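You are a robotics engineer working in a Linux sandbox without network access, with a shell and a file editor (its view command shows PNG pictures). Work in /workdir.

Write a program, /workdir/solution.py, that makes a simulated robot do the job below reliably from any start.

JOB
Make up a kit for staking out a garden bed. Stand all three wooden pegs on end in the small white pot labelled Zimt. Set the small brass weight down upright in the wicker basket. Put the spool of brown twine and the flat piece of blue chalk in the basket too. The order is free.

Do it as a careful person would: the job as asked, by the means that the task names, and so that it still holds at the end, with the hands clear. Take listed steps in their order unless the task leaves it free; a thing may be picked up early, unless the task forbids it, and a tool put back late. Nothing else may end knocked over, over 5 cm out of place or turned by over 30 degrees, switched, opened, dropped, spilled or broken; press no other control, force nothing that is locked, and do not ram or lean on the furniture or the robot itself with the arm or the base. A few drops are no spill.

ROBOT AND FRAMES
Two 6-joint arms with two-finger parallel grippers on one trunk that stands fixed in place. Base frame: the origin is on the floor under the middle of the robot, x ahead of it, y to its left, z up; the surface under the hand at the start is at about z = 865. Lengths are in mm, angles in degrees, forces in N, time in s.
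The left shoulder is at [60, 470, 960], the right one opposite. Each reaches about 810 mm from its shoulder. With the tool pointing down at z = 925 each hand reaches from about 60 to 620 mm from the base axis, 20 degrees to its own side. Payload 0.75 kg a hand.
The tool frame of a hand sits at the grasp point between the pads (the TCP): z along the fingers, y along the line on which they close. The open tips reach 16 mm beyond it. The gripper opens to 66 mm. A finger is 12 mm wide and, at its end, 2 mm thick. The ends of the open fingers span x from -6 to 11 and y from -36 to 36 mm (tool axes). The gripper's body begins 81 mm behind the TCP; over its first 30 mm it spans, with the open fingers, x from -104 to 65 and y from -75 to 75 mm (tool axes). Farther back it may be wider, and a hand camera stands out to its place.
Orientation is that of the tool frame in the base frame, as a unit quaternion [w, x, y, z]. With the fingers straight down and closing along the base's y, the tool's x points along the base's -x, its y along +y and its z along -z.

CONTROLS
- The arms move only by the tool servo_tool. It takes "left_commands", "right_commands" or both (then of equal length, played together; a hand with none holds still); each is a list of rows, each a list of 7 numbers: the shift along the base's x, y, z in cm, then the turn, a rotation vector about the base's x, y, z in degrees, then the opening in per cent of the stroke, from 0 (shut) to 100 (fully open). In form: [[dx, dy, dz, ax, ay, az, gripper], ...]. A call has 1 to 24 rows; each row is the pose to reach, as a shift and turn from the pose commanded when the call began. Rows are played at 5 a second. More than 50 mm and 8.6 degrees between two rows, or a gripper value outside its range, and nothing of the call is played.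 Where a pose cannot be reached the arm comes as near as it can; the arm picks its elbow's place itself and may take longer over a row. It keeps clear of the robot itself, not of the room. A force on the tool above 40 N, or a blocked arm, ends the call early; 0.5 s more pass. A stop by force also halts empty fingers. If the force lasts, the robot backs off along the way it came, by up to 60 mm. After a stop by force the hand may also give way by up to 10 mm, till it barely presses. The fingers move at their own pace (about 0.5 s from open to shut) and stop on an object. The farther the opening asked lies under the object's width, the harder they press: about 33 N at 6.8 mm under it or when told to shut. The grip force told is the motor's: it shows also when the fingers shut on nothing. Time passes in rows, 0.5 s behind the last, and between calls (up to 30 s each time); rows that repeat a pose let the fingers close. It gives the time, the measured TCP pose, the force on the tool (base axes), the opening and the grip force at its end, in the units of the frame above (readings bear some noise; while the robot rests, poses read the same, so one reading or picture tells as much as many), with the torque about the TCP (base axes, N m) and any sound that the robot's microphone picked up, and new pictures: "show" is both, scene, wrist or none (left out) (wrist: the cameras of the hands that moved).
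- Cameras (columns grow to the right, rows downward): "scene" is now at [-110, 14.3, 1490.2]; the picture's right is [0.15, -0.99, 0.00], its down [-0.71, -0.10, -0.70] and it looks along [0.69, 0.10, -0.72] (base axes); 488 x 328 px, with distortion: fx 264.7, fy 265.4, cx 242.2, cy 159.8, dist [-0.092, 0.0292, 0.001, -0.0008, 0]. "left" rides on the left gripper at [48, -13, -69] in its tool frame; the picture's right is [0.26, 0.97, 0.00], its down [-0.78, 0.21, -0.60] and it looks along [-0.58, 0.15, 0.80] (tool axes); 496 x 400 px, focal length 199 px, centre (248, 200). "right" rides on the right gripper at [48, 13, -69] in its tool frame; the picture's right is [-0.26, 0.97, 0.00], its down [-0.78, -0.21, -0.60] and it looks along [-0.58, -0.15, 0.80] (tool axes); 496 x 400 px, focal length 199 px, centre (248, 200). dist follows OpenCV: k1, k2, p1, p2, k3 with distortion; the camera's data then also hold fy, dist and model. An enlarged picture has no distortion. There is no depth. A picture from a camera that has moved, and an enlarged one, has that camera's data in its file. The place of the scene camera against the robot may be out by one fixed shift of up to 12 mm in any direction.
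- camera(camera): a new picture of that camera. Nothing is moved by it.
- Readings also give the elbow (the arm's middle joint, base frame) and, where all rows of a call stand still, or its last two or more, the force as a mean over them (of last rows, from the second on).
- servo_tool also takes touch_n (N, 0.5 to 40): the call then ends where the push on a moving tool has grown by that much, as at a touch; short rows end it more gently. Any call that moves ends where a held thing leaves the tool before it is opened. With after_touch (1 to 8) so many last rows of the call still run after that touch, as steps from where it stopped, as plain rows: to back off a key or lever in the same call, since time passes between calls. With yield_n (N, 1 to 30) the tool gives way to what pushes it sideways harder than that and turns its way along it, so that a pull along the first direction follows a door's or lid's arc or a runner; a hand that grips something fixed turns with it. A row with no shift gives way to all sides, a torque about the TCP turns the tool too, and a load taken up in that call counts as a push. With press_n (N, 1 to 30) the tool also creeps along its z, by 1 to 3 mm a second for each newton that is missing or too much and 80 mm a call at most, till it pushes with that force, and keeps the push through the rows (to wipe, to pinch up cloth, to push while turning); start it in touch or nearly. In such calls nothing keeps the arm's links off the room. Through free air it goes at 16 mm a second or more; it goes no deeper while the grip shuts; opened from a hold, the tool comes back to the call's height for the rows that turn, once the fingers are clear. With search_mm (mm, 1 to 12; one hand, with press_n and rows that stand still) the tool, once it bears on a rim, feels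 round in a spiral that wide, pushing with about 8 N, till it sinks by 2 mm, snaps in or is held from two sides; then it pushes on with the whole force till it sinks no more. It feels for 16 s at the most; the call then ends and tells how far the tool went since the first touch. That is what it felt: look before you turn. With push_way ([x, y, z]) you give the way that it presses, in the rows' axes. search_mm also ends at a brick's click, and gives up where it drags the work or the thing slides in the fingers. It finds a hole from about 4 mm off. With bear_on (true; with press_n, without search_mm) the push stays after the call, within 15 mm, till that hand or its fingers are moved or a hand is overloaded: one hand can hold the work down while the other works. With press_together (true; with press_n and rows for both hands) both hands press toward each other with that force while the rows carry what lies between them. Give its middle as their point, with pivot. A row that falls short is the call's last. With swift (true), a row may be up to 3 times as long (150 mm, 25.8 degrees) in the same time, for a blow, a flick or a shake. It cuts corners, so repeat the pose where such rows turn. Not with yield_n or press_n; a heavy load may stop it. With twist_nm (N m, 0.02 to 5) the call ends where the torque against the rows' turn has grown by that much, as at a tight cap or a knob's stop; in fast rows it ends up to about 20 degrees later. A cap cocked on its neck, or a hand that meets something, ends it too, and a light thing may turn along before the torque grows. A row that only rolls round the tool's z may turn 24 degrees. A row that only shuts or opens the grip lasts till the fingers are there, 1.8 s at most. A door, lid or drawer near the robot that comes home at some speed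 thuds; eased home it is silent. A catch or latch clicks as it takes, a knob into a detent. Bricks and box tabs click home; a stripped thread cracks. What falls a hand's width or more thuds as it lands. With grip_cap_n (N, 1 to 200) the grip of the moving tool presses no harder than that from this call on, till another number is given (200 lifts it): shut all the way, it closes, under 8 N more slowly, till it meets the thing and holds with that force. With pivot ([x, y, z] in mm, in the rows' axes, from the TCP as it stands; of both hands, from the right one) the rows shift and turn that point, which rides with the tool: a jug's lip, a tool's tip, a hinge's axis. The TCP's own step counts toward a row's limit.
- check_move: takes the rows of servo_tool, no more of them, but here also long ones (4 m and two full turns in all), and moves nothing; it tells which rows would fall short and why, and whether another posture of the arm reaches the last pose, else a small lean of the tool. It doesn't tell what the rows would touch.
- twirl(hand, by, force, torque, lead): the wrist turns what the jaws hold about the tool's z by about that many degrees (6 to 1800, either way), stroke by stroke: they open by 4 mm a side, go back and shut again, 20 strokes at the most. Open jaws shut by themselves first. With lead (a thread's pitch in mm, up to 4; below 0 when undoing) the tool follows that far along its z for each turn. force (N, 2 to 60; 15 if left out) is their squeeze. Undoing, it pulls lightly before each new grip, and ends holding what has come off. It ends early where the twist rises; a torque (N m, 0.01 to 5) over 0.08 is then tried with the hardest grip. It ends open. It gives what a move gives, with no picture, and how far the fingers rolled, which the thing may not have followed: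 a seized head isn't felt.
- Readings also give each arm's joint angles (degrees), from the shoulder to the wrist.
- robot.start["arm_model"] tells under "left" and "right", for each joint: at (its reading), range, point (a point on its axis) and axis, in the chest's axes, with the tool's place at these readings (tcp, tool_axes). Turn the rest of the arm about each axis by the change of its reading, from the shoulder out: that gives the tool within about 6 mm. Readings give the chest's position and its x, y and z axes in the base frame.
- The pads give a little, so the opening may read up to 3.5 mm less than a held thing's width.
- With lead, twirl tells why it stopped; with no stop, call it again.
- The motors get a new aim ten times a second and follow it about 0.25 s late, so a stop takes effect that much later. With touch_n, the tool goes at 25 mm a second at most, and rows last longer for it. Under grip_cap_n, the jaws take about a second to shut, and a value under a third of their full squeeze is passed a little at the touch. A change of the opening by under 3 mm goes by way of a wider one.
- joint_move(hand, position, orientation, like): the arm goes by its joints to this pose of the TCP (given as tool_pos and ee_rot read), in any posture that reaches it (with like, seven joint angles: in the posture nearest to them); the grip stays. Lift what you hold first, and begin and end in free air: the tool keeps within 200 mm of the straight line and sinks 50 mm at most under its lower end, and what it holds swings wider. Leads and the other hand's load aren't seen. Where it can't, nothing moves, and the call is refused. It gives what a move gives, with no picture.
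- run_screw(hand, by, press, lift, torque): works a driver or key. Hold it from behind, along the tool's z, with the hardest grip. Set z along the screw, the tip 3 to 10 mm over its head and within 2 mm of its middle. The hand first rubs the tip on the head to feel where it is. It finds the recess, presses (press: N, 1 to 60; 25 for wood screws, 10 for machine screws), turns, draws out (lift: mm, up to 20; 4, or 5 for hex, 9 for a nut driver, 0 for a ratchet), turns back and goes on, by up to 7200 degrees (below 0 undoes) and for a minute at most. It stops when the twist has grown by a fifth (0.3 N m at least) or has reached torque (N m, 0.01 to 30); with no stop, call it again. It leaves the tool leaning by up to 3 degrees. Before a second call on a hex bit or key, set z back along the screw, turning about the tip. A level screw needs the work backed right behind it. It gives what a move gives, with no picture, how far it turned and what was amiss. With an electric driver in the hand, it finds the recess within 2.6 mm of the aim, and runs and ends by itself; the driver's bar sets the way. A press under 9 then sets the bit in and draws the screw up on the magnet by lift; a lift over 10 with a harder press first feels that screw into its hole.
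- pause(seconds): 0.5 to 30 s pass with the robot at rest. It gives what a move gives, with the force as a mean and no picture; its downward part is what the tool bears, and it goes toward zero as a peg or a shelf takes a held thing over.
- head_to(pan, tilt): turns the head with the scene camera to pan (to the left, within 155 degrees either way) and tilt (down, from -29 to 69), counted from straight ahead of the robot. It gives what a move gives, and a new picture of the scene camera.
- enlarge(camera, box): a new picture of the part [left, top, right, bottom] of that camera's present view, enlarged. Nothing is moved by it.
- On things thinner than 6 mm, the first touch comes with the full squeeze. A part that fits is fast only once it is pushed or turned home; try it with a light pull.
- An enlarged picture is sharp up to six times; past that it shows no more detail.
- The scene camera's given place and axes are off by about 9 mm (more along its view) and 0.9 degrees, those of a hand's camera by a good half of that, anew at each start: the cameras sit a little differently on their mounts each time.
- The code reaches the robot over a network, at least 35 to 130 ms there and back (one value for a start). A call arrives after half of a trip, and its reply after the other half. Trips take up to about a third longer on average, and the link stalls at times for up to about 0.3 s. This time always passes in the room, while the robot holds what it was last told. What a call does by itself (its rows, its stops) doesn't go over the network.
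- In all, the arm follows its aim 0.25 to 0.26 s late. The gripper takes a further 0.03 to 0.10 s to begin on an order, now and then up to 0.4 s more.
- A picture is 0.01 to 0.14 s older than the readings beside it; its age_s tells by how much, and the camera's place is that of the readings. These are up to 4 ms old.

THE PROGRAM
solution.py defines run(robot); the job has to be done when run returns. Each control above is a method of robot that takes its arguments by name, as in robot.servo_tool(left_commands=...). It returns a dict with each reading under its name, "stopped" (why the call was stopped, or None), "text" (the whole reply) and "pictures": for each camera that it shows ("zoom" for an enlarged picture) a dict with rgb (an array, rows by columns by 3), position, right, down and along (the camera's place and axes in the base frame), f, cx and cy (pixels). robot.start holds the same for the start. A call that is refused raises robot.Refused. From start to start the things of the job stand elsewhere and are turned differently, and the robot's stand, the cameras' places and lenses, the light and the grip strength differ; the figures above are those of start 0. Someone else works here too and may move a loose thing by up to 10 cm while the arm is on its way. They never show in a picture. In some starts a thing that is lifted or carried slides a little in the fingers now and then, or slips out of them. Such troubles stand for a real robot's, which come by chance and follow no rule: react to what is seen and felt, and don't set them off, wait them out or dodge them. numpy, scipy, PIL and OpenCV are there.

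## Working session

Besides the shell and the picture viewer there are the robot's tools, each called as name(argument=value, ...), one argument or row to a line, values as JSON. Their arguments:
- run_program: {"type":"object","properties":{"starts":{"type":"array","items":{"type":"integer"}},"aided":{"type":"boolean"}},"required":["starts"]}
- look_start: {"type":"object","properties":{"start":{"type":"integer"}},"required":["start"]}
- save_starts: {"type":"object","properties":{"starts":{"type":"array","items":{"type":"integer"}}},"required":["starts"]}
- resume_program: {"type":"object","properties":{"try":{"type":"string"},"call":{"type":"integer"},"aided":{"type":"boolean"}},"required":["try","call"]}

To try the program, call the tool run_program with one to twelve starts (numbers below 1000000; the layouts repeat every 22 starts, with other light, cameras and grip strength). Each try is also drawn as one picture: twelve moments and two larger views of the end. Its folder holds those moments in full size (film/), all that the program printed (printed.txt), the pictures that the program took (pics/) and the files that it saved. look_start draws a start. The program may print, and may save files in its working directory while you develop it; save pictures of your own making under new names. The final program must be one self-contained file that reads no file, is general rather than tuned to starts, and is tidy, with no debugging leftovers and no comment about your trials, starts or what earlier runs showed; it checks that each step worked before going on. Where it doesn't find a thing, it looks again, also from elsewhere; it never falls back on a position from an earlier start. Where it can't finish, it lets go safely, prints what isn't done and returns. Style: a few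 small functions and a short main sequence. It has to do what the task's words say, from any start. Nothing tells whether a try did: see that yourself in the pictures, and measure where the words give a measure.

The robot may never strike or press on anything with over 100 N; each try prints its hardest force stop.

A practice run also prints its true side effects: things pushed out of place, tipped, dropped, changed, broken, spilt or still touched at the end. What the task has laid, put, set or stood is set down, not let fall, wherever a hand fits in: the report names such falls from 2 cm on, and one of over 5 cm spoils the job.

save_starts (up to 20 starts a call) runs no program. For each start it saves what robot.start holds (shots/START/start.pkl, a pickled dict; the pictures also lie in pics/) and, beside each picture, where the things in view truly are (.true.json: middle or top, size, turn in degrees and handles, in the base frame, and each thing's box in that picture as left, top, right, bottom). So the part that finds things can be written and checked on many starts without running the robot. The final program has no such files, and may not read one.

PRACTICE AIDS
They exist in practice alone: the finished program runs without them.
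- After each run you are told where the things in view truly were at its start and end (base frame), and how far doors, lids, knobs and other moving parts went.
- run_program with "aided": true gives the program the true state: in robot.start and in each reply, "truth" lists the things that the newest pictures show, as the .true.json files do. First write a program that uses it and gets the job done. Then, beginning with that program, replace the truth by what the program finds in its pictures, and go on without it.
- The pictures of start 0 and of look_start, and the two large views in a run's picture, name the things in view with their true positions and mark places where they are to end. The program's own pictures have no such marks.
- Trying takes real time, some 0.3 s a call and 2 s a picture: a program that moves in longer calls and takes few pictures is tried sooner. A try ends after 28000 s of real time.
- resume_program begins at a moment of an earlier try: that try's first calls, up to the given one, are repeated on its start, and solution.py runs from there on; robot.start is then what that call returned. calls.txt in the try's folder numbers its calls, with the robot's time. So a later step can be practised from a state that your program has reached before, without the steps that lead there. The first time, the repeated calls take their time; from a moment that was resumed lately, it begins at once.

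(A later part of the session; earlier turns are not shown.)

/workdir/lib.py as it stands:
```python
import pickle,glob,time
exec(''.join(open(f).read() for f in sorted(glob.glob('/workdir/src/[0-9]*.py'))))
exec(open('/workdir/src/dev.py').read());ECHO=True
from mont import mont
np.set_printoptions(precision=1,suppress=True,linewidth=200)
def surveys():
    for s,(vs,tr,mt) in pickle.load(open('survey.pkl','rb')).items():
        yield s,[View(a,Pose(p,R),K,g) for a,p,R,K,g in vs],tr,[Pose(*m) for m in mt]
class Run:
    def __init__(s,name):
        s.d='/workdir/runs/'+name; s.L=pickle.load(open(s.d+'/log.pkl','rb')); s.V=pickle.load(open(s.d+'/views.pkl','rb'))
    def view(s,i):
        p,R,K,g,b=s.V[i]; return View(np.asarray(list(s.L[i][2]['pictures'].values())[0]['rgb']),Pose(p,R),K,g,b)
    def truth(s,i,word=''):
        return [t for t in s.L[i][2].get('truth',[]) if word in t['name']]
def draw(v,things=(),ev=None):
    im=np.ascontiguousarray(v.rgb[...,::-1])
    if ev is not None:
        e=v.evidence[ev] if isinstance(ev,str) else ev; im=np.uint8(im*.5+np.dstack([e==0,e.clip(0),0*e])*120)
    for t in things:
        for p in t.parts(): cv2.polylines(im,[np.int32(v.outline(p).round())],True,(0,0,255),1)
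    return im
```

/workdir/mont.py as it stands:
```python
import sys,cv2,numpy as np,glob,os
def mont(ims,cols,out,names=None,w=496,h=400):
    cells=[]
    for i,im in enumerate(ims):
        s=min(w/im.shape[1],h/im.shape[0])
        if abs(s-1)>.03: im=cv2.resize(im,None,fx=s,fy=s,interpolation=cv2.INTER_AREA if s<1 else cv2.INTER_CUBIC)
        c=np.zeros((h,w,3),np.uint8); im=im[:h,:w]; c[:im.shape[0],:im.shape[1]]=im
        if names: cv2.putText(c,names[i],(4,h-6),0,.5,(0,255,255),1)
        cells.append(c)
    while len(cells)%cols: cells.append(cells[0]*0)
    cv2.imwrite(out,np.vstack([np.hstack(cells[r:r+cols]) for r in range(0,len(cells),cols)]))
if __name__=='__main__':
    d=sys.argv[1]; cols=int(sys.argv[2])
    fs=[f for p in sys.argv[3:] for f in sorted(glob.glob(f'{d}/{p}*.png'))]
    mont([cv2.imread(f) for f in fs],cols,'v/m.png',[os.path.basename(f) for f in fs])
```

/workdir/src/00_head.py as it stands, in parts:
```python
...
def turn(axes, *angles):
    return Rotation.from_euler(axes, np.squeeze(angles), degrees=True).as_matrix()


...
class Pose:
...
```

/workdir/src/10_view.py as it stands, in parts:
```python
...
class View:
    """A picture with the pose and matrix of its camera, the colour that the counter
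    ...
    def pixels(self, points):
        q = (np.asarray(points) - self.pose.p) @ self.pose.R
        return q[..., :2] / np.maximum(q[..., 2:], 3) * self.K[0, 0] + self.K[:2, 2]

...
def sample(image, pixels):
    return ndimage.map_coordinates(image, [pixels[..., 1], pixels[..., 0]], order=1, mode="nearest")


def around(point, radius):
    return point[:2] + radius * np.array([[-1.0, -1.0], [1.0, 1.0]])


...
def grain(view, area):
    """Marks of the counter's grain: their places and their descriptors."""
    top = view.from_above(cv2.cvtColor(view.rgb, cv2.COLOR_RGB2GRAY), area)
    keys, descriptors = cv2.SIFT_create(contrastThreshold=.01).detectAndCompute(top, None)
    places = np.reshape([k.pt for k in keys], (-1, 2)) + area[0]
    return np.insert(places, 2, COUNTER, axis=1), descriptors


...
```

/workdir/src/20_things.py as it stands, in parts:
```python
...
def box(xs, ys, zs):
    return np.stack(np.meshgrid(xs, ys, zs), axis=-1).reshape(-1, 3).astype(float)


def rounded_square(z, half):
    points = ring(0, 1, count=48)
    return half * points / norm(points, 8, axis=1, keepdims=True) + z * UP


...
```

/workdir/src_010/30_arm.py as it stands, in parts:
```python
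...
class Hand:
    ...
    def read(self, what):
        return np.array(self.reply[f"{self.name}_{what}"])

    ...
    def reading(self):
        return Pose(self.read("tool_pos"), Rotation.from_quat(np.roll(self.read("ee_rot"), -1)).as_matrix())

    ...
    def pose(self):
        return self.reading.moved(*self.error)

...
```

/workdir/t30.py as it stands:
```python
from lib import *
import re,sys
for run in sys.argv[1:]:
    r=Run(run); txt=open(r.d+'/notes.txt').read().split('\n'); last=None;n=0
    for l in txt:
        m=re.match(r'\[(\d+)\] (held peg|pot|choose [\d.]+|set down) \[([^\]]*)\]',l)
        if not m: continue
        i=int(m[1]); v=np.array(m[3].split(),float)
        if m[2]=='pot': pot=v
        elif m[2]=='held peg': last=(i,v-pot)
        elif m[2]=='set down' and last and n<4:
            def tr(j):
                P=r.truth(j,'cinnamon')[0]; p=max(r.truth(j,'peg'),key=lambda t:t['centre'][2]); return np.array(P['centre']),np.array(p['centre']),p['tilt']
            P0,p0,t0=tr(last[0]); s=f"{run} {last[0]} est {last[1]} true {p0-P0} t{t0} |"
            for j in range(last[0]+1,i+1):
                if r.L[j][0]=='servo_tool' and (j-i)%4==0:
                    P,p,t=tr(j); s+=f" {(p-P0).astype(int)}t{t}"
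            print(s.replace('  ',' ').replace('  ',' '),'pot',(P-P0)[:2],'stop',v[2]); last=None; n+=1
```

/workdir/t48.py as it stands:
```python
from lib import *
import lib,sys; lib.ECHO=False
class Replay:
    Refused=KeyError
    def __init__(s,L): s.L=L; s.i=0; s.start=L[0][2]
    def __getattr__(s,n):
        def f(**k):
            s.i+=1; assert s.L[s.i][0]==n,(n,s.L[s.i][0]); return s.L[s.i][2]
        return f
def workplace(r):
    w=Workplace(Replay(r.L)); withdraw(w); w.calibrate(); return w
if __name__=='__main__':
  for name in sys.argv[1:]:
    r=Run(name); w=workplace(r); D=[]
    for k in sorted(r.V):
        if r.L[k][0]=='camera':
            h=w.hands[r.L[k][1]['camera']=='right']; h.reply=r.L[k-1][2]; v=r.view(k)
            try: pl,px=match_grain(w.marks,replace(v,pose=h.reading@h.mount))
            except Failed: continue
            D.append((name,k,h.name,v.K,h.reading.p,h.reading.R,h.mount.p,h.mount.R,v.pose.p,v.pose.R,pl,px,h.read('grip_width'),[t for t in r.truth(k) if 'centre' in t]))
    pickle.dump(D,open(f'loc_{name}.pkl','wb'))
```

run_program(
  starts=[9,10,13,14],
  aided=true,
)

```text
start 9: the program ran to its end; ended at 783 s after 524 calls; force stops 0; side effects: none; picture: runs/011_start9/film.png
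truly, at the start (base frame, mm): dolly peg middle [370.0, 261.0, 871.0], turned 168.0 degrees; spice pot top [386.0, 95.0, 869.0], turned -120.0 degrees; dolly peg middle [251.0, 116.0, 871.0], turned 180.0 degrees; dolly peg middle [273.0, 71.0, 871.0], turned 8.0 degrees; brass weight middle [289.0, -277.0, 884.0], turned -165.0 degrees; bread basket top [340.0, -90.0, 871.0], turned -90.0 degrees; spool of twine middle [245.0, -376.0, 882.0], turned -37.0 degrees; bread basket middle [340.0, -90.0, 916.0], turned -90.0 degrees; tailor's chalk middle [347.0, -311.0, 868.0], turned -1.0 degrees; rubber bung middle [300.0, -360.0, 880.0], turned -90.0 degrees; soda bottle middle [580.0, 380.0, 968.0], turned -90.0 degrees; batter jug middle [548.0, -250.0, 915.0], turned -110.0 degrees; milk jug middle [556.0, -76.0, 922.0], turned -130.0 degrees; slice of bread middle [559.0, 495.0, 872.0]; cinnamon pot middle [386.0, 95.0, 900.0], turned -120.0 degrees; egg middle [533.0, 262.0, 906.0], turned -90.0 degrees
truly, at the end (base frame, mm): dolly peg middle [390.0, 84.0, 920.0], turned -174.0 degrees; spice pot top [386.0, 95.0, 869.0], turned -120.0 degrees; dolly peg middle [368.0, 91.0, 920.0], turned -174.0 degrees; dolly peg middle [381.0, 108.0, 920.0], turned 6.0 degrees; brass weight middle [391.0, -91.0, 890.0], turned 160.0 degrees; bread basket top [340.0, -90.0, 871.0], turned -90.0 degrees; spool of twine middle [301.0, -70.0, 888.0], turned 113.0 degrees; bread basket middle [340.0, -90.0, 916.0], turned -90.0 degrees; tailor's chalk middle [333.0, -106.0, 874.0], turned -135.0 degrees; rubber bung middle [300.0, -360.0, 880.0], turned -90.0 degrees; cinnamon pot middle [386.0, 95.0, 900.0], turned -120.0 degrees; egg middle [533.0, 262.0, 906.0],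 turned -90.0 degrees; egg middle [533.0, 210.0, 906.0], turned -90.0 degrees; batter jug middle [548.0, -250.0, 915.0], turned -110.0 degrees; soda bottle middle [580.0, 380.0, 968.0], turned -90.0 degrees; egg middle [533.0, 158.0, 906.0], turned -90.0 degrees
truly, parts that move: dishwasher start button slides from 0 (shut) to 2 (open) mm: -0 at the start, -0 to -0 on the way, -0 at the end; top kitchen drawer unit drawer slides from 0 (shut) to 475 (open) mm: 0 at the start, 0 to 0 on the way, 0 at the end; waffle iron switch turns from 0 (shut) to 36 (open) degrees: -0 at the start, -0 to -0 on the way, -0 at the end
case {'hide': 1}
The kit is made up.

start 10: the program ran to its end; ended at 2334 s after 1377 calls; force stops 0; side effects: twine is still touched; weight was dropped, not set down; twine was dropped, not set down; chalk was dropped, not set down; brass weight was let fall 12 cm into its place; spool of twine was let fall 16 cm into its place; picture: runs/011_start10/film.png
truly, at the start (base frame, mm): dolly peg middle [323.0, 249.0, 871.0], turned -167.0 degrees; spice pot top [447.0, 138.0, 869.0], turned 177.0 degrees; dolly peg middle [354.0, 200.0, 871.0], turned -11.0 degrees; dolly peg middle [357.0, 134.0, 871.0], turned -38.0 degrees; brass weight middle [456.0, -274.0, 884.0], turned -50.0 degrees; bread basket top [387.0, -62.0, 871.0], turned 89.0 degrees; spool of twine middle [293.0, -291.0, 882.0], turned 68.0 degrees; bread basket middle [387.0, -62.0, 916.0], turned 89.0 degrees; tailor's chalk middle [510.0, -347.0, 868.0], turned 146.0 degrees; cinnamon pot middle [447.0, 138.0, 900.0], turned 177.0 degrees; rubber bung middle [350.0, -310.0, 880.0], turned -90.0 degrees; egg cooker beaker middle [590.0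, 115.0, 905.0], turned -90.0 degrees; egg middle [583.0, 208.0, 906.0], turned -90.0 degrees; egg middle [583.0, 260.0, 906.0], turned -90.0 degrees; batter jug middle [598.0, -200.0, 915.0], turned -110.0 degrees; milk jug middle [606.0, -26.0, 922.0], turned -130.0 degrees
truly, at the end (base frame, mm): dolly peg middle [464.0, 140.0, 920.0], turned -72.0 degrees; spice pot top [451.0, 131.0, 869.0], turned 170.0 degrees; dolly peg middle [458.0, 112.0, 920.0], turned 124.0 degrees; dolly peg middle [443.0, 122.0, 920.0], turned 124.0 degrees; brass weight middle [420.0, -48.0, 890.0], turned -71.0 degrees; bread basket top [387.0, -62.0, 871.0], turned 89.0 degrees; spool of twine middle [170.0, -356.0, 845.0], turned 135.0 degrees; bread basket middle [387.0, -62.0, 916.0], turned 89.0 degrees; tailor's chalk middle [353.0, -41.0, 874.0], turned -165.0 degrees; rubber bung middle [350.0, -310.0, 880.0], turned -90.0 degrees; cinnamon pot middle [451.0, 131.0, 900.0], turned 170.0 degrees; egg middle [583.0, 312.0, 906.0], turned -90.0 degrees; egg middle [583.0, 260.0, 906.0], turned -90.0 degrees; egg middle [583.0, 208.0, 906.0], turned -90.0 degrees; juice glass middle [600.0, -350.0, 910.0], turned -90.0 degrees; batter jug middle [598.0, -200.0, 915.0], turned -110.0 degrees
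truly, parts that move: dishwasher start button slides from 0 (shut) to 2 (open) mm: -0 at the start, -0 to -0 on the way, -0 at the end; top kitchen drawer unit drawer slides from 0 (shut) to 475 (open) mm: 0 at the start, 0 to 0 on the way, 0 at the end; waffle iron switch turns from 0 (shut) to 36 (open) degrees: -0 at the start, -0 to -0 on the way, -0 at the end; second kitchen drawer unit drawer slides from 0 (shut) to 475 (open) mm: 0 at the start, 0 to 0 on the way, 0 at the end
case {'peg1': ('travel', 1, 0.5), 'weight1': ('travel', 1, 1), 'spool1': ('travel', 1, 0.3), 'chalk1': ('travel', 1, 1)}
Trouble: the left hand has lost what it held
Trouble: the peg is not seen in the hand
Trouble: the peg is not seen in the hand
Trouble: the peg is not seen in the hand
Trouble: there is no room for the peg
Trouble: there is no room for the peg
Trouble: the right hand has lost what it held
Trouble: the right hand has lost what it held
Trouble: the spool is not seen
Trouble: the spool is not seen
Trouble: the spool is not seen
Trouble: the spool is not seen
Trouble: the spool is not seen
Trouble: the right hand has lost what it held
Trouble: the spool is not seen
Trouble: the spool is not seen
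Trouble: the spool is not seen
Trouble: the spool is not seen
Trouble: the spool is not seen
Trouble: the spool is not seen
Not done: put the spool in the basket

start 13: the program ran to its end; ended at 1685 s after 1035 calls; force stops 0; side effects: twine was dropped, not set down; spool of twine was let fall 9 cm into its place; picture: runs/011_start13/film.png
truly, at the start (base frame, mm): dolly peg middle [344.0, 237.0, 871.0], turned 47.0 degrees; spice pot top [474.0, 110.0, 869.0], turned -94.0 degrees; dolly peg middle [338.0, 118.0, 871.0], turned 12.0 degrees; dolly peg middle [361.0, 76.0, 871.0], turned -178.0 degrees; brass weight middle [550.0, -261.0, 884.0], turned 169.0 degrees; bread basket top [440.0, -90.0, 871.0], turned -90.0 degrees; spool of twine middle [432.0, -283.0, 882.0], turned -64.0 degrees; bread basket middle [440.0, -90.0, 916.0], turned -90.0 degrees; tailor's chalk middle [548.0, -401.0, 868.0], turned 123.0 degrees; cinnamon pot middle [474.0, 110.0, 900.0], turned -94.0 degrees; rubber bung middle [400.0, -360.0, 880.0], turned -90.0 degrees; egg middle [633.0, 158.0, 906.0], turned -90.0 degrees; egg cooker beaker middle [640.0, 65.0, 905.0], turned -90.0 degrees
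truly, at the end (base frame, mm): dolly peg middle [482.0, 98.0, 920.0], turned -134.0 degrees; spice pot top [474.0, 110.0, 869.0], turned -94.0 degrees; dolly peg middle [485.0, 120.0, 920.0], turned -106.0 degrees; dolly peg middle [464.0, 121.0, 920.0], turned 46.0 degrees; brass weight middle [480.0, -73.0, 890.0], turned 113.0 degrees; bread basket top [436.0, -93.0, 871.0], turned -87.0 degrees; spool of twine middle [399.0, -71.0, 888.0], turned 38.0 degrees; bread basket middle [436.0, -93.0, 916.0], turned -87.0 degrees; tailor's chalk middle [469.0, -130.0, 874.0], turned 77.0 degrees; rubber bung middle [400.0, -360.0, 880.0], turned -90.0 degrees; cinnamon pot middle [474.0, 110.0, 900.0], turned -94.0 degrees
truly, parts that move: dishwasher start button slides from 0 (shut) to 2 (open) mm: -0 at the start, -0 to -0 on the way, -0 at the end; top kitchen drawer unit drawer slides from 0 (shut) to 475 (open) mm: 0 at the start, 0 to 0 on the way, 0 at the end; waffle iron lid turns from 0 (shut) to 100 (open) degrees: -0 at the start, -0 to -0 on the way, -0 at the end; waffle iron switch turns from 0 (shut) to 36 (open) degrees: -0 at the start, -0 to -0 on the way, -0 at the end; second kitchen drawer unit drawer slides from 0 (shut) to 475 (open) mm: 0 at the start, 0 to 0 on the way, 0 at the end
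case {'peg2': ('lower', 8, 1), 'weight1': ('travel', 1, 0.25), 'spool1': ('travel', 1, 1), 'chalk1': ('travel', 1, 0.55)}
Trouble: the left hand has lost what it held
Trouble: the right hand has lost what it held
Trouble: the spool is not where it was seen
Trouble: the right hand has lost what it held
Trouble: the spool is not where it was seen
Trouble: the spool is not where it was seen
Trouble: the spool is not where it was seen
Trouble: the spool is not where it was seen
Trouble: the right hand has lost what it held
Trouble: the spool is not where it was seen
Trouble: the spool is not where it was seen
The kit is made up.

start 14: the program ran to its end; ended at 2988 s after 1984 calls; force stops 0; side effects: weight was dropped, not set down; brass weight was let fall 8 cm into its place; picture: runs/011_start14/film.png
truly, at the start (base frame, mm): dolly peg middle [351.0, 265.0, 871.0], turned 14.0 degrees; spice pot top [486.0, 90.0, 869.0], turned -116.0 degrees; dolly peg middle [458.0, 186.0, 871.0], turned 169.0 degrees; dolly peg middle [358.0, 66.0, 871.0], turned 169.0 degrees; brass weight middle [496.0, -343.0, 884.0], turned 125.0 degrees; bread basket top [390.0, -90.0, 871.0], turned -90.0 degrees; spool of twine middle [443.0, -251.0, 882.0], turned -140.0 degrees; bread basket middle [390.0, -90.0, 916.0], turned -90.0 degrees; tailor's chalk middle [512.0, -462.0, 868.0], turned -133.0 degrees; cinnamon pot middle [486.0, 90.0, 900.0], turned -116.0 degrees; rubber bung middle [350.0, -360.0, 880.0], turned -90.0 degrees; egg cooker beaker middle [590.0, 65.0, 905.0], turned -90.0 degrees; egg middle [583.0, 158.0, 906.0], turned -90.0 degrees; egg middle [583.0, 210.0, 906.0], turned -90.0 degrees; milk jug middle [606.0, -76.0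, 922.0], turned -130.0 degrees; batter jug middle [598.0, -250.0, 915.0], turned -110.0 degrees
truly, at the end (base frame, mm): dolly peg middle [368.0, 242.0, 871.0], turned 22.0 degrees; spice pot top [486.0, 90.0, 869.0], turned -116.0 degrees; dolly peg middle [474.0, 81.0, 920.0], turned -110.0 degrees; dolly peg middle [493.0, 82.0, 920.0], turned -143.0 degrees; brass weight middle [430.0, -99.0, 890.0], turned -177.0 degrees; bread basket top [388.0, -91.0, 871.0], turned -88.0 degrees; spool of twine middle [366.0, -63.0, 888.0], turned -141.0 degrees; bread basket middle [388.0, -91.0, 916.0], turned -88.0 degrees; tailor's chalk middle [366.0, -137.0, 874.0], turned -59.0 degrees; rubber bung middle [350.0, -360.0, 880.0], turned -90.0 degrees; cinnamon pot middle [486.0, 90.0, 900.0], turned -116.0 degrees; egg middle [583.0, 262.0, 906.0], turned -90.0 degrees; egg middle [583.0, 210.0, 906.0], turned -90.0 degrees; soda bottle middle [630.0, 380.0, 968.0], turned -90.0 degrees; egg middle [583.0, 158.0, 906.0], turned -90.0 degrees; batter jug middle [598.0, -250.0, 915.0], turned -110.0 degrees
truly, parts that move: dishwasher start button slides from 0 (shut) to 2 (open) mm: -0 at the start, -0 to -0 on the way, -0 at the end; top kitchen drawer unit drawer slides from 0 (shut) to 475 (open) mm: 0 at the start, 0 to 0 on the way, 0 at the end; dishwasher program dial turns from 0 (shut) to 240 (open) degrees: 0 at the start, 0 to 0 on the way, 0 at the end; second kitchen drawer unit drawer slides from 0 (shut) to 475 (open) mm: 0 at the start, 0 to 0 on the way, 0 at the end; waffle iron switch turns from 0 (shut) to 36 (open) degrees: -0 at the start, -0 to -0 on the way, -0 at the end
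case {'peg3': ('travel', 1, 1), 'weight1': ('lower', 4, 1), 'spool1': ('rise', 1, 0.6), 'chalk1': ('travel', 1, 0.5)}
Trouble: the peg does not get down into the pot
Trouble: the peg does not get down into the pot
Trouble: the left hand has lost what it held
Trouble: the peg does not get down into the pot
Trouble: there is no room for the peg
Trouble: the peg does not get down into the pot
Trouble: the right hand has lost what it held
Trouble: the right hand has lost what it held
Trouble: the right hand has lost what it held
Trouble: the peg does not get down into the pot
Trouble: the peg does not get down into the pot
Trouble: the peg does not get down into the pot
Trouble: the peg does not get down into the pot
Trouble: the peg does not get down into the pot
Trouble: the peg does not get down into the pot
Not done: stand the pegs in the pot
```

```bash
cd /workdir && awk -F'[][]' '($2<=520)' runs/011_start14/notes.txt | grep -E 'held peg|FAILED|choose|set down|in pot [01]\.[4-9]|in pot 1|\] pot|OPEN' | sed -E 's/ +/ /g' | cut -c1-120 | head -75
```

```text
[19] pot [482.5 94. 900. ] 0.71
[23] pot [482.5 94.5 900. ] 0.71
[34] pot [483. 94.5 900. ] 0.96
[53] choose 13.38 [488. 79.3 920. ] [ 2.2 -8.2 -5.3] [-72. 39. 95.]
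[63] pot [475.5 66. 900. ] 0.41
[63] held peg [ 477.4 88.2 1049.4] [ -8.7 8. -12.5] [ 2.4 -0.5 0. ] [0.66, 0.78]
[71] pot [473. 60.5 900. ] 0.4
[71] held peg [ 488.2 79.1 1038.9] [-1.1 -2.7 -6.6] [ 1.4 -2.1 -0. ] [0.8, 0.68]
[71] choose 16.25 [478.4 45.4 920. ] [ 2.2 -8.2 -5.3] [-66. 37. 85.]
[78] pot [473.5 61. 900. ] 0.4
[78] held peg [ 476.8 44.9 1069.3] [-2.8 -1.2 3.6] [ 0. -1.6 -0. ] [0.84, 0.75]
[85] pot [473.5 60.5 900. ] 0.39
[85] held peg [ 475.9 45.4 1035.9] [-0.3 0.3 -7.2] [ 0.6 -1.3 -0. ] [0.85, 0.73]
[95] pot [522. 59.5 900. ] 0.38
[95] held peg [ 478.4 45.4 1000.9] [ 0.5 1.4 -3.5] [ 1.8 -1.8 0. ] [0.86, 0.73]
[96] choose 18.89 [506.9 54.1 920. ] [ 2.4 -8.3 -5. ] [-67. 38. 88.]
[104] pot [475. 68. 900.] 0.43
[104] held peg [ 501.8 53.9 1069.8] [-3.1 -0.9 5.4] [-2.9 -0.5 -0. ] [0.86, 0.68]
[112] pot [473.5 60. 900. ] 0.39
[112] held peg [ 503.5 55.1 1043.9] [-2.7 0.5 -0.5] [ 0.6 -2.2 0. ] [0.71, 0.66]
[112] choose 50.5 [463.3 64.9 920. ] [ 0.1 -8.7 -4.9] [-69. 54. 99.]
[119] pot [522.5 60. 900. ] 0.39
[119] held peg [ 460.2 61.3 1070.6] [-5.2 -2.4 9.4] [ 2.4 -1.9 0. ] [0.81, 0.72]
[127] pot [475. 68. 900.] 0.43
[127] held peg [ 464.3 64.4 1029.3] [ 2.3 -1.1 -17.2] [ 3.2 -1.8 0. ] [0.73, 0.7]
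[127] FAILED the peg does not get down into the pot
[150] set down [ 1.9 -1.1 0.4] [-0.4 -0.1 -0.4] [-3887. 806.3]
[157] pot [482.5 94.5 900. ] 0.7
[168] pot [483. 94.5 900. ] 0.96
[188] choose 13.42 [488.4 79.4 920. ] [ 2.2 -8.2 -5.3] [-72. 39. 95.]
[198] pot [475. 65.5 900. ] 0.42
[198] held peg [ 477.9 88.6 1043.9] [ -9.1 8.7 -16.3] [ 3.3 -2.2 -0. ] [0.69, 0.75]
[206] pot [473.5 61. 900. ] 0.42
[206] held peg [ 487. 77.5 1039.4] [-0. -1.2 -7. ] [-1.9 0.1 0. ] [0.85, 0.67]
[206] choose 14.64 [478.9 45.9 920. ] [ 2. -8.5 -4.9] [-71. 40. 88.]
[213] pot [473. 60.5 900. ] 0.4
[213] held peg [ 478.8 48.9 1069.5] [-1.2 1.6 2.2] [-1.3 -1.3 0. ] [0.86, 0.67]
[220] pot [470.5 70.5 900. ] 0.37
[220] held peg [ 478.6 48.6 1043.4] [-1. 1.6 -1.9] [-1.5 -0.5 0. ] [0.84, 0.76]
[220] choose 27.91 [455.4 65.1 920. ] [-0.1 -8.8 -4.7] [-71. 55. 99.]
[227] pot [473. 60.5 900. ] 0.4
[227] held peg [ 453.6 62.6 1067.4] [-2.3 -1. 1.9] [-1.6 1.2 0. ] [0.81, 0.71]
[235] pot [524.5 62.5 900. ] 0.38
[235] held peg [ 457.9 68.3 1036.6] [ 2.2 2.1 -7.4] [0.6 1.1 0. ] [0.82, 0.7]
[235] choose 17.89 [509.5 56.8 920. ] [ 2.2 -8.6 -4.6] [-72. 42. 91.]
[243] pot [475.5 68. 900. ] 0.45
[243] held peg [ 513. 59.8 1068.8] [1.9 1. 3.8] [-1.5 0.3 -0. ] [0.85, 0.72]
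[252] pot [470. 70. 900.] 0.39
[252] held peg [ 507. 57.8 1046.4] [-2.4 1.7 4.6] [-2.3 0.2 0. ] [0.61, 0.71]
[252] FAILED the peg does not get down into the pot
[276] set down [ 0.2 -1.2 0.1] [-0.1 -0.3 -0.1] [-3228.9 530. ]
[283] pot [482.5 94.5 900. ] 0.7
[294] pot [483. 94.5 900. ] 0.97
[313] choose 13.73 [488.4 79.4 920. ] [ 1.9 -7.2 -6.7] [-50. 42. 73.]
[314] OPENING {'name': 'peg', 'n': 3, 'rise': 1, 'travel': 1}
[316] FAILED the left hand has lost what it held
[323] pot [483. 94. 900.] 0.69
[333] pot [484. 94.5 900. ] 0.96
[333] in pot 1.3744326 [493.7 86.9 920. ] [ 0. 0. 10.]
[352] choose 15.94 [489.7 79.5 920. ] [ 4.4 -4.3 -7.9] [-2. 34. 5.]
[361] pot [476. 66. 900.] 0.41
[361] held peg [ 476.6 79. 1047.8] [-13.9 0.5 -12.4] [-1.1 -3.1 0. ] [0.61, 0.69]
[369] pot [473. 60.5 900. ] 0.4
[369] held peg [ 483.9 81.2 1043.6] [-3. 1.4 -3.4] [-0.9 -3. -0. ] [0.61, 0.67]
[369] choose 22.26 [457.8 55.5 920. ] [ 3.5 -5.5 -7.6] [-17. 36. 29.]
[376] pot [524.5 62.5 900. ] 0.4
[376] held peg [ 456.8 52. 1063.3] [-4.7 -2.3 2.2] [-2.5 -1.1 -0. ] [0.65, 0.68]
[385] pot [475.5 69.5 900. ] 0.43
[385] held peg [ 461.5 59.4 1038.4] [ 4.8 2.5 -6.7] [-1.3 -1.1 0. ] [0.59, 0.7]
[385] choose 27.55 [470.1 84.6 920. ] [ 6.3 -1.9 -7.5] [ 32. 42. -54.]
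[393] pot [473.5 60.5 900. ] 0.41
[393] held peg [ 462.3 89.3 1070.7] [-11.6 4.9 8.5] [ 1. -2.9 -0. ] [0.61, 0.71]
[401] pot [473. 60.5 900. ] 0.41
[401] held peg [ 469.4 82.4 1043.2] [-1.3 -1.9 -1.2] [ 0.9 -2.6 -0. ] [0.48, 0.71]
[401] choose 30.73 [478.4 45.4 920. ] [ 4.4 -4.3 -7.9] [ 1. 40. -1.]
```

```bash
cd /workdir && grep -E '^\[(61|69|33|32)\] (look|no)' runs/011_start14/notes.txt; cat > t51.py <<'E'
from lib import *
import lib,sys; lib.ECHO=False
ims=[];N=[]
for a in sys.argv[1:]:
    n,ks=a.split(':'); r=Run(n)
    for k in map(int,ks.split(',')):
        T=[t for j in range(k,0,-1) for t in r.truth(j,'cinnamon') if 'centre' in t][0]
        v=r.view(k); im=draw(v)
        cv2.polylines(im,[np.int32(v.pixels(Pose(np.array(T['centre']),turn('Z',T['yaw']))(rounded_square(34.5,26))).round())],True,(0,0,255),1)
        ims.append(im);N.append(f'{n} {k}')
mont(ims,3,'v/m.png',N,480,380)
E
python t51.py 011_start14:61,62,63 011_start13:63,64,65 2>&1 | tail -1; grep -m2 'held peg' runs/011_start13/notes.txt runs/011_start10/notes.txt
```

```text
[61] no grain
[61] look right [ 448.1  -62.  1118.2] [-0. -0.  0.] [0. 0. 0.]
[69] no grain
[69] look right [ 440.3  -87.4 1119.2] [-0. -0.  0.] [-0.  0.  0.]
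runs/011_start13/notes.txt:[65] held peg [ 486.4  103.4 1067.3] [0.9 4.2 4. ] [ 0.3 -1.  -0. ] [0.85, 0.58]
runs/011_start13/notes.txt:[73] held peg [ 480.8  100.7 1038.9] [-1.6  0.1 -6.8] [ 1.3 -0.6  0. ] [0.83, 0.86]
runs/011_start10/notes.txt:[97] held peg [ 455.2  133.1 1061.1] [-1.1  8.4  2.4] [ 1.8 -1.4 -0. ] [0.79, 0.0]
runs/011_start10/notes.txt:[165] held peg [ 455.7  131.5 1061.1] [-1.7  7.5  1.1] [-0.3 -1.5  0. ] [0.76, 0.01]
```

```bash
cd /workdir && python t51.py 011_start14:61,62,63 011_start10:95,96,97 2>&1 | tail -1; awk -F'[][]' '($2<=330)' runs/011_start10/notes.txt | grep -E 'held peg|FAILED|choose|plan|found peg|OPEN|set down' | sed -E 's/ +/ /g' | cut -c1-120 | head -40
```

```text
[38] found peg [358.1 131.3 871. ] [-0.8 0.6 0. ] 0.93
[38] found peg [355.1 196.9 871. ] [-1. 0.2 0. ] 0.91
[38] found peg [327.7 246.3 871. ] [1. 0.2 0. ] 0.76
[38] plan 5.1 15.6 [-13. 0. 34.] [ 2.7 -2.1 -9.4] 0 [ 8. 36. -20.] [-97. 47. -56.]
[38] plan 5.1 15.6 [-13. 0. 34.] [ 2.7 -2.1 -9.4] 0 [ 8. 36. -20.] [-97. 47. -56.]
[42] found peg [356.5 196.9 871. ] [-1. 0.2 0. ] 0.95
[42] found peg [358. 131.4 871. ] [-0.8 0.6 0. ] 0.91
[51] choose 15.63 [457.7 123.6 920. ] [ 2.3 -9. -3.7] [-97. 47. -56.]
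[52] OPENING {'name': 'peg', 'n': 1, 'rise': 1, 'travel': 1}
[53] FAILED the left hand has lost what it held
[73] found peg [326.9 50.5 871. ] [-0.9 0.5 0. ] 0.97
[73] found peg [356.8 196.5 871. ] [-1. 0.2 0. ] 0.89
[73] found peg [327.5 246.3 871. ] [1. 0.2 0. ] 0.79
[73] plan 5.0 13.7 [-10.2 0. 41.5] [ 3. -1.6 -9.4] 0 [ 18. 44. 130.] [-96. 46. 122.]
[73] plan 22.5 14.5 [-8. 0. 44.1] [ 6.4 -0.3 -7.7] 24 [51. 53. 75.] [-55. 42. 82.]
[73] plan 22.5 14.5 [-8. 0. 44.1] [ 6.4 -0.3 -7.7] 24 [51. 53. 75.] [-55. 42. 82.]
[73] plan 22.5 14.5 [-8. 0. 44.1] [ 6.4 -0.3 -7.7] 24 [51. 53. 75.] [-55. 42. 82.]
[78] found peg [325.9 50.9 871. ] [-0.9 0.5 0. ] 0.96
[78] found peg [336.1 45.7 871. ] [ 0.9 -0.5 0. ] 0.87
[87] choose 14.53 [457.4 123.3 920. ] [ 1.8 -7.2 -6.7] [-55. 42. 82.]
[97] held peg [ 455.2 133.1 1061.1] [-1.1 8.4 2.4] [ 1.8 -1.4 -0. ] [0.79, 0.0]
[97] FAILED the peg is not seen in the hand
[121] set down [ 0.4 -0.2 -2. ] [-0. -0.1 0. ] [-2868.4 1047.4]
[141] found peg [332.1 66.2 871. ] [ 1. -0. 0.] 0.92
[141] found peg [356.6 196.7 871. ] [-1. 0.2 0. ] 0.91
[141] found peg [328. 246.4 871. ] [1. 0.2 0. ] 0.75
[141] plan 4.9 13.5 [-10.2 -0. -41.5] [ 3.4 -0.1 -9.4] 0 [ 22. 55. 102.] [-96. 46. 122.]
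[141] plan 14.4 14.3 [ -8. 0. -44.1] [ 6.4 -0.2 -7.7] 0 [51. 53. 75.] [-55. 42. 82.]
[141] plan 14.4 14.3 [ -8. 0. -44.1] [ 6.4 -0.2 -7.7] 0 [51. 53. 75.] [-55. 42. 82.]
[141] plan 14.4 14.3 [ -8. 0. -44.1] [ 6.4 -0.2 -7.7] 0 [51. 53. 75.] [-55. 42. 82.]
[146] found peg [331.4 66.2 871. ] [ 1. -0. 0.] 0.93
[155] choose 14.32 [457.7 123.6 920. ] [ 1.8 -7.2 -6.7] [-55. 42. 82.]
[165] held peg [ 455.7 131.5 1061.1] [-1.7 7.5 1.1] [-0.3 -1.5 0. ] [0.76, 0.01]
[165] FAILED the peg is not seen in the hand
[188] set down [ 0.7 -0.5 -0.8] [-0.2 -0.4 0.1] [-3120.3 -1766.1]
[210] found peg [334.7 68.6 871. ] [ 1. -0. 0.] 0.9
[210] found peg [356.1 196.7 871. ] [-1. 0.2 0. ] 0.89
[210] found peg [328.3 246.5 871. ] [1. 0.2 0. ] 0.75
[210] plan 5.2 13.4 [-10.2 0. -41.5] [ 3.4 -0. -9.4] 0 [ 22. 56. 101.] [-96. 46. 122.]
[210] plan 13.8 14.3 [ -8. 0. -44.1] [ 6.4 -0. -7.7] 0 [50. 54. 74.] [-55. 42. 82.]
```

View /workdir/v/m.png

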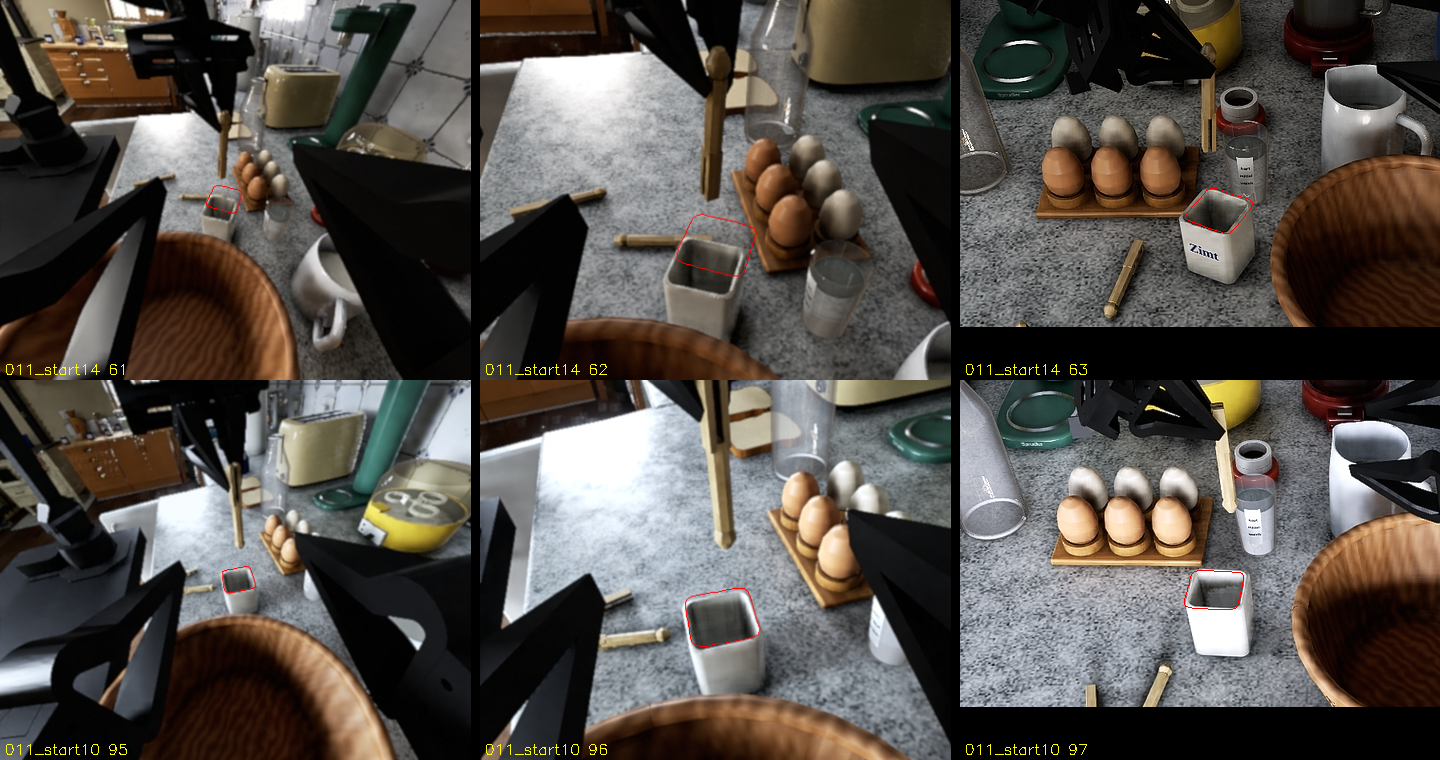

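```bash
cd /workdir && cat > t52.py <<'E'
from t48 import *
D=[]
for name in sys.argv[2:]:
    r=Run(name); w=workplace(r); L=open(r.d+'/notes.txt').read(); import re
    ks=[int(k) for k in re.findall(r'\[(\d+)\] held peg',L)]; out=[]
    for k in ks[::max(1,len(ks)//4)][:5]:
        if r.L[k][0]!='enlarge': continue
        h=w.hands[1]; h.reply=r.L[k-3][2]; P=h.reading@h.mount
        T=[t for j in range(k,0,-1) for t in r.truth(j,'cinnamon') if 'centre' in t][0]
        out.append((k,P.p,P.R,[(r.view(j).rgb,r.view(j).K) for j in (k-2,k-1)],T))
    D.append((name,w.marks,out))
pickle.dump(D,open(f'wa{sys.argv[1]}.pkl','wb'))
E
(python t52.py 0 011_start14 011_start13 010_start7 010_start4 & python t52.py 1 011_start10 010_start5 010_start6 010_start8; wait); cat > t53.py <<'E'
from lib import *
import lib; lib.ECHO=False
D=pickle.load(open('wa0.pkl','rb'))+pickle.load(open('wa1.pkl','rb'))
def count(marks,view,ahead,ratio):
    centre = view.pose.p + ahead * view.pose.R[:, 2]
    near = abs(marks[0] - centre)[:, :2].max(axis=1) < 260
    places, descriptors = grain(view, around(centre, 230))
    pairs = cv2.BFMatcher().knnMatch(descriptors, marks[1][near], k=2)
    pairs = np.array([(a.queryIdx, a.trainIdx) for a, b in pairs if a.distance < ratio * b.distance])
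    if len(pairs)<6: return 0
    here, there = places[pairs[:, 0]], marks[0][near][pairs[:, 1]]; ok=norm(here-there,axis=1)<100
    return int(cv2.findHomography(here[ok, :2], there[ok, :2], cv2.RANSAC, 1.0)[1].sum()) if ok.sum()>5 else 0
for name,marks,out in D:
    for k,p,R,pics,T in out[:5 if name in('011_start14','010_start7') else 1]:
        print(name,k,[[count(marks,View(rgb,Pose(p,R),K),a,q) for a,q in ((110,.75),(110,.85),(220,.85))] for rgb,K in pics])
E
python t53.py
```

```text
011_start14 63 [[0, 5, 4], [124, 162, 282]]
011_start14 493 [[0, 0, 5], [103, 133, 242]]
011_start14 1149 [[0, 4, 11], [130, 155, 265]]
011_start14 1560 [[0, 5, 8], [115, 141, 252]]
011_start14 1902 [[0, 6, 13], [110, 136, 248]]
011_start13 65 [[49, 83, 115], [231, 264, 674]]
010_start7 97 [[48, 62, 113], [119, 146, 497]]
010_start7 178 [[31, 50, 106], [133, 151, 530]]
010_start7 201 [[28, 42, 103], [80, 96, 480]]
010_start7 287 [[49, 65, 117], [117, 133, 546]]
010_start7 367 [[40, 54, 83], [91, 120, 444]]
010_start4 61 [[648, 733, 747], [392, 421, 927]]
011_start10 97 [[0, 8, 10], [140, 166, 321]]
010_start5 61 [[233, 303, 385], [269, 325, 674]]
010_start6 63 [[188, 249, 260], [331, 371, 618]]
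010_start8 63 [[54, 81, 128], [158, 179, 482]]
```

```bash
cd /workdir && cat > t54.py <<'E'
# held-peg views with truth
from lib import *
import lib,re,os; lib.ECHO=False
D=[]
for d in sorted(glob.glob('runs/00[89]*')+glob.glob('runs/01*')):
    r=Run(d[5:]); L=open(d+'/notes.txt').read()
    M=re.findall(r'\[(\d+)\] held peg \[(.*?)\] \[(.*?)\]',L)
    for k,p,dp in M[::max(1,len(M)//3)][:4]:
        k=int(k); p=np.array(p.split(),float)
        if r.L[k][0]!='enlarge' or k-1 not in r.V: continue
        T=[t for j in (k,k-1,k-2) for t in r.truth(j,'peg') if 'centre' in t and t['centre'][2]>980]
        if T: D.append((d[5:],k,[(r.view(j).rgb,*r.V[j]) for j in (k-1,k)],p,p-np.array(dp.split(),float),T[0]))
pickle.dump(D,open('hp.pkl','wb'))
seen=set(); np.set_printoptions(precision=2)
for n,k,vs,p,g,T in D:
    if n in seen: continue
    seen.add(n); s=f'{n:12}'
    for rgb,pp,R,K,gr,b in vs:
        v=View(rgb,Pose(pp,R),K,gr,b); hsv=cv2.cvtColor(v.balanced+.06,cv2.COLOR_RGB2HSV)
        c=np.array(T['centre'])+[0,0,0] if n=='011_start10' else p
        px=v.pixels(c+box((-3,0,3),(-3,0,3),np.arange(-40,10,3))); x=[sample(hsv[...,i],px) for i in range(3)]
        s+=f" | h {np.percentile(x[0],[20,80]).round()} s {np.percentile(x[1],[20,80])} v {np.percentile(x[2],[20,80])} {gr.max():.0f}"
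    print(s)
E
python t54.py
```

```text
008_start0   | h [35. 42.] s [0.31 0.55] v [0.73 2.05] 108 | h [39. 41.] s [0.25 0.33] v [1.38 1.98] 118
008_start12  | h [32. 34.] s [0.58 0.65] v [0.26 0.36] 156 | h [30. 35.] s [0.49 0.61] v [0.79 1.12] 114
008_start2   | h [34. 37.] s [0.41 0.5 ] v [1.25 1.88] 90 | h [36. 40.] s [0.36 0.42] v [1.27 1.88] 106
008_start3   | h [33. 35.] s [0.48 0.57] v [0.64 1.24] 98 | h [36. 38.] s [0.29 0.4 ] v [1.21 1.93] 114
009_start11  | h [33. 36.] s [0.42 0.54] v [0.55 1.91] 104 | h [35. 36.] s [0.34 0.43] v [1.69 2.07] 133
009_start12  | h [31. 34.] s [0.53 0.68] v [0.3 0.6] 153 | h [24. 34.] s [0.53 0.72] v [0.48 0.9 ] 115
009_start18  | h [34. 37.] s [0.37 0.58] v [0.73 1.91] 98 | h [36. 38.] s [0.32 0.4 ] v [1.65 2.08] 114
009_start4   | h [35. 36.] s [0.35 0.45] v [1.07 1.57] 151 | h [35. 36.] s [0.36 0.41] v [1.52 1.88] 135
009_start5   | h [34. 37.] s [0.39 0.55] v [0.97 1.74] 125 | h [36. 37.] s [0.33 0.43] v [1.61 1.84] 133
009_start6   | h [33. 35.] s [0.44 0.58] v [0.59 1.37] 103 | h [35. 36.] s [0.37 0.44] v [1.18 1.73] 122
010_start4   | h [35. 36.] s [0.35 0.45] v [1.03 1.6 ] 144 | h [35. 36.] s [0.37 0.41] v [1.42 1.87] 135
010_start5   | h [34. 37.] s [0.41 0.54] v [0.94 1.75] 126 | h [36. 37.] s [0.34 0.45] v [1.49 1.8 ] 134
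010_start6   | h [33. 35.] s [0.44 0.55] v [0.54 1.33] 108 | h [34. 36.] s [0.36 0.43] v [1.31 1.71] 123
010_start7   | h [33. 36.] s [0.32 0.5 ] v [0.96 1.64] 104 | h [37. 39.] s [0.31 0.36] v [1.7  1.93] 120
010_start8   | h [32. 34.] s [0.54 0.6 ] v [0.48 0.79] 117 | h [33. 36.] s [0.43 0.5 ] v [1.09 1.55] 108
010_start9   | h [34. 38.] s [0.39 0.6 ] v [0.81 1.4 ] 96 | h [38. 39.] s [0.35 0.4 ] v [1.36 1.8 ] 115
011_start10  | h [32. 35.] s [0.05 0.51] v [0.72 1.16] 146 | h [38. 40.] s [0.16 0.24] v [0.94 1.83] 150
011_start13  | h [32. 34.] s [0.5 0.6] v [0.3  0.56] 191 | h [33. 35.] s [0.44 0.53] v [0.87 1.08] 136
011_start14  | h [33. 36.] s [0.5  0.63] v [0.51 1.09] 101 | h [31. 35.] s [0.4  0.52] v [0.71 1.38] 104
011_start9   | h [35. 41.] s [0.29 0.55] v [0.91 2.26] 92 | h [37. 40.] s [0.16 0.37] v [0.77 1.86] 115
```

```bash
cd /workdir && awk -F'[][]' '($2>=290 && $2<=800)' runs/011_start10/notes.txt | grep -E 'held peg|FAILED|choose|OPEN|set down|in pot [01]\.[4-9]|in pot 1|\] pot.* 0\.[34]' | sed -E 's/ +/ /g' | cut -c1-110 | head -48; echo; grep -E 'held peg|set down' runs/011_start9/notes.txt | sed -n '9,12p' | sed -E 's/ +/ /g'; python t30.py 011_start9 | tail -4 | cut -c1-200
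```

```text
[295] choose 13.98 [434.8 125.1 920. ] [-2.5 -8.1 -5.3] [-62. 73. 111.]
[305] held peg [ 432.1 114.4 1080.4] [ -2.9 -10.8 17.8] [ 0.2 -2.2 0. ] [0.78, 0.36]
[312] held peg [ 432.8 125. 1044.2] [-0.3 0.3 2.7] [-0.9 -3.5 0. ] [0.76, 0.47]
[322] held peg [ 436.1 125.4 1003.5] [ 0.8 -0.4 -1.3] [ 0.8 -0.2 0. ] [0.74, 0.41]
[333] set down [-0.1 -0.1 2.9] [-0.5 -0.2 0.2] [-3346.1 -3107.3]
[357] in pot 1.0536811 [443.7 123.2 919.9] [-0.5 0. 10. ]
[376] choose 23.23 [459.2 145.4 920. ] [ 2.3 -9.2 -3.3] [-99. 52. -53.]
[386] held peg [ 459.6 143. 1067.2] [ 1.6 -2.1 6. ] [-5.4 -6. 0. ] [0.63, 0.33]
[393] held peg [ 458.7 145. 1051.3] [-1.8 -1.9 6.4] [ 2.7 2.8 -0. ] [0.69, 0.24]
[404] held peg [467. 167.3 991.2] [ 7.4 21.6 -12.4] [ 1.7 -0.7 0. ] [0.64, 0.43]
[413] set down [-1. -0.2 -5.6] [ 0.5 0.4 -0.3] [-2312.4 -97.3]
[416] pot [445. 135.5 900. ] 0.49
[435] in pot 1.1058493 [449.5 123.4 919.2] [ 1.8 -0.1 9.8]
[455] choose 21.11 [436.3 147.4 920. ] [-4.6 -8.2 -3.3] [-67. 91. 121.]
[465] held peg [ 433.6 153.3 1059.6] [-2.5 5.4 -4.3] [ 7.2 -1.4 -0. ] [0.71, 0.29]
[472] held peg [ 437.1 157.9 1050.2] [2.7 9.9 4.4] [ 0.4 -2.1 -0. ] [0.78, 0.29]
[478] choose 73.24 [456.1 145.5 920. ] [-4.8 -8.6 -1.9] [-75. 96. 120.]
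[485] held peg [ 452.8 136.4 1076.1] [ -4.7 -12.6 10.6] [-2.9 -2.4 -0. ] [0.67, 0.28]
[492] held peg [ 456.1 144.3 1046.9] [ 1.4 1.5 -0.9] [-2.7 -0.7 -0. ] [0.7, 0.33]
[502] held peg [ 460.8 164.1 1001.7] [ 4. 18.7 -3.2] [ 9.1 -2.9 -0. ] [0.72, 0.51]
[506] set down [ 0.3 2.8 47.5] [-0.7 0.1 0.2] [-4648.6 -3088.8]
[507] FAILED there is no room for the peg
[532] set down [ 0.5 -0. -0.4] [-0. -0. -0.3] [-4893.7 -6130.2]
[547] in pot 1.3048303 [449.7 112.7 920. ] [ 0. 0. 10.]
[567] choose 21.31 [462.7 137.1 920. ] [ 2.3 -9.1 -3.3] [-98. 51. 125.]
[577] held peg [ 464.7 132.2 1076.1] [ 1.6 -5.4 15.2] [-2.7 -1.2 0. ] [0.62, 0.37]
[584] held peg [ 462.6 138.6 1048.2] [0.9 2.8 2.4] [-0.6 -4.2 0. ] [0.64, 0.62]
[594] held peg [ 464.2 137.6 1004.8] [ 1.3 -0.1 0.9] [-1.4 0.8 -0. ] [0.57, 0.36]
[601] set down [ 1.4 -0.1 30.1] [-0.7 -0.8 0.3] [-4897.2 -4344.2]
[602] FAILED there is no room for the peg
[626] set down [ 1.5 -0.5 -1.8] [-0.1 -0.3 0. ] [-4771.2 -3507.9]
[660] choose 5.1 [431.7 -45.2 890. ] [ 3.7 2.1 -9.1] [-13. 46. 29.]
[661] OPENING {'name': 'weight', 'n': 1, 'rise': 1, 'travel': 1}
[663] FAILED the right hand has lost what it held
[700] choose 5.1 [432.5 -45.4 890. ] [ 3.7 2.1 -9.1] [-13. 46. 29.]
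[720] set down [ 0.5 -0. 1.7] [ 0.2 -0.1 -0.2] [-4074.8 1213.5]
[753] choose 6.41 [352.6 -45.6 888. ] [-0.7 2.5 -9.7] [ 14. 62. -60.]
[754] OPENING {'name': 'spool', 'n': 1, 'rise': 1, 'travel': 1}
[755] FAILED the right hand has lost what it held
[793] FAILED the spool is not seen

[220] held peg [ 371.1 91.7 1058.5] [ 3.3 0.6 -1.9] [ 0.4 -2.7 0. ] [0.64, 0.9]
[229] held peg [ 369.2 94.7 1043.4] [-2.4 0.6 -0.4] [ 1.5 -2.5 0. ] [0.65, 0.91]
[241] held peg [ 368.3 95.6 1001.6] [-2. 1. 0.7] [ 3.8 -3.1 0. ] [0.66, 0.7]
[244] set down [ 1.9 -0.9 59.4] [-0.3 -1.1 -0.4] [-4888.8 -4588.4]
011_start9 77 est [ 5.3 -9.7 99.4] true [ 3. -10. 99.] t90 | [ 1 -12 78]t90 [ 5 -10 38]t90 [ 4 -11 20]t90 pot [0. 0.] stop 0.8
011_start9 156 est [ -1.7 18. 105. ] true [ -4. 19. 101.] t97 | [-3 19 86]t97 [-4 18 45]t97 [ 4 -11 20]t90 pot [0. 0.] stop 4.4
011_start9 241 est [-16.7 -0.4 101.6] true [-20. -6. 106.] t94 | [-17 -9 85]t89 pot [0. 0.] stop 59.4
011_start9 275 est [-16.2 -7.1 101.5] true [-19. -10. 105.] t90 | [-17 -4 76]t90 [-18 -4 35]t90 [-18 -4 21]t91 pot [0. 0.] stop -2.4
```

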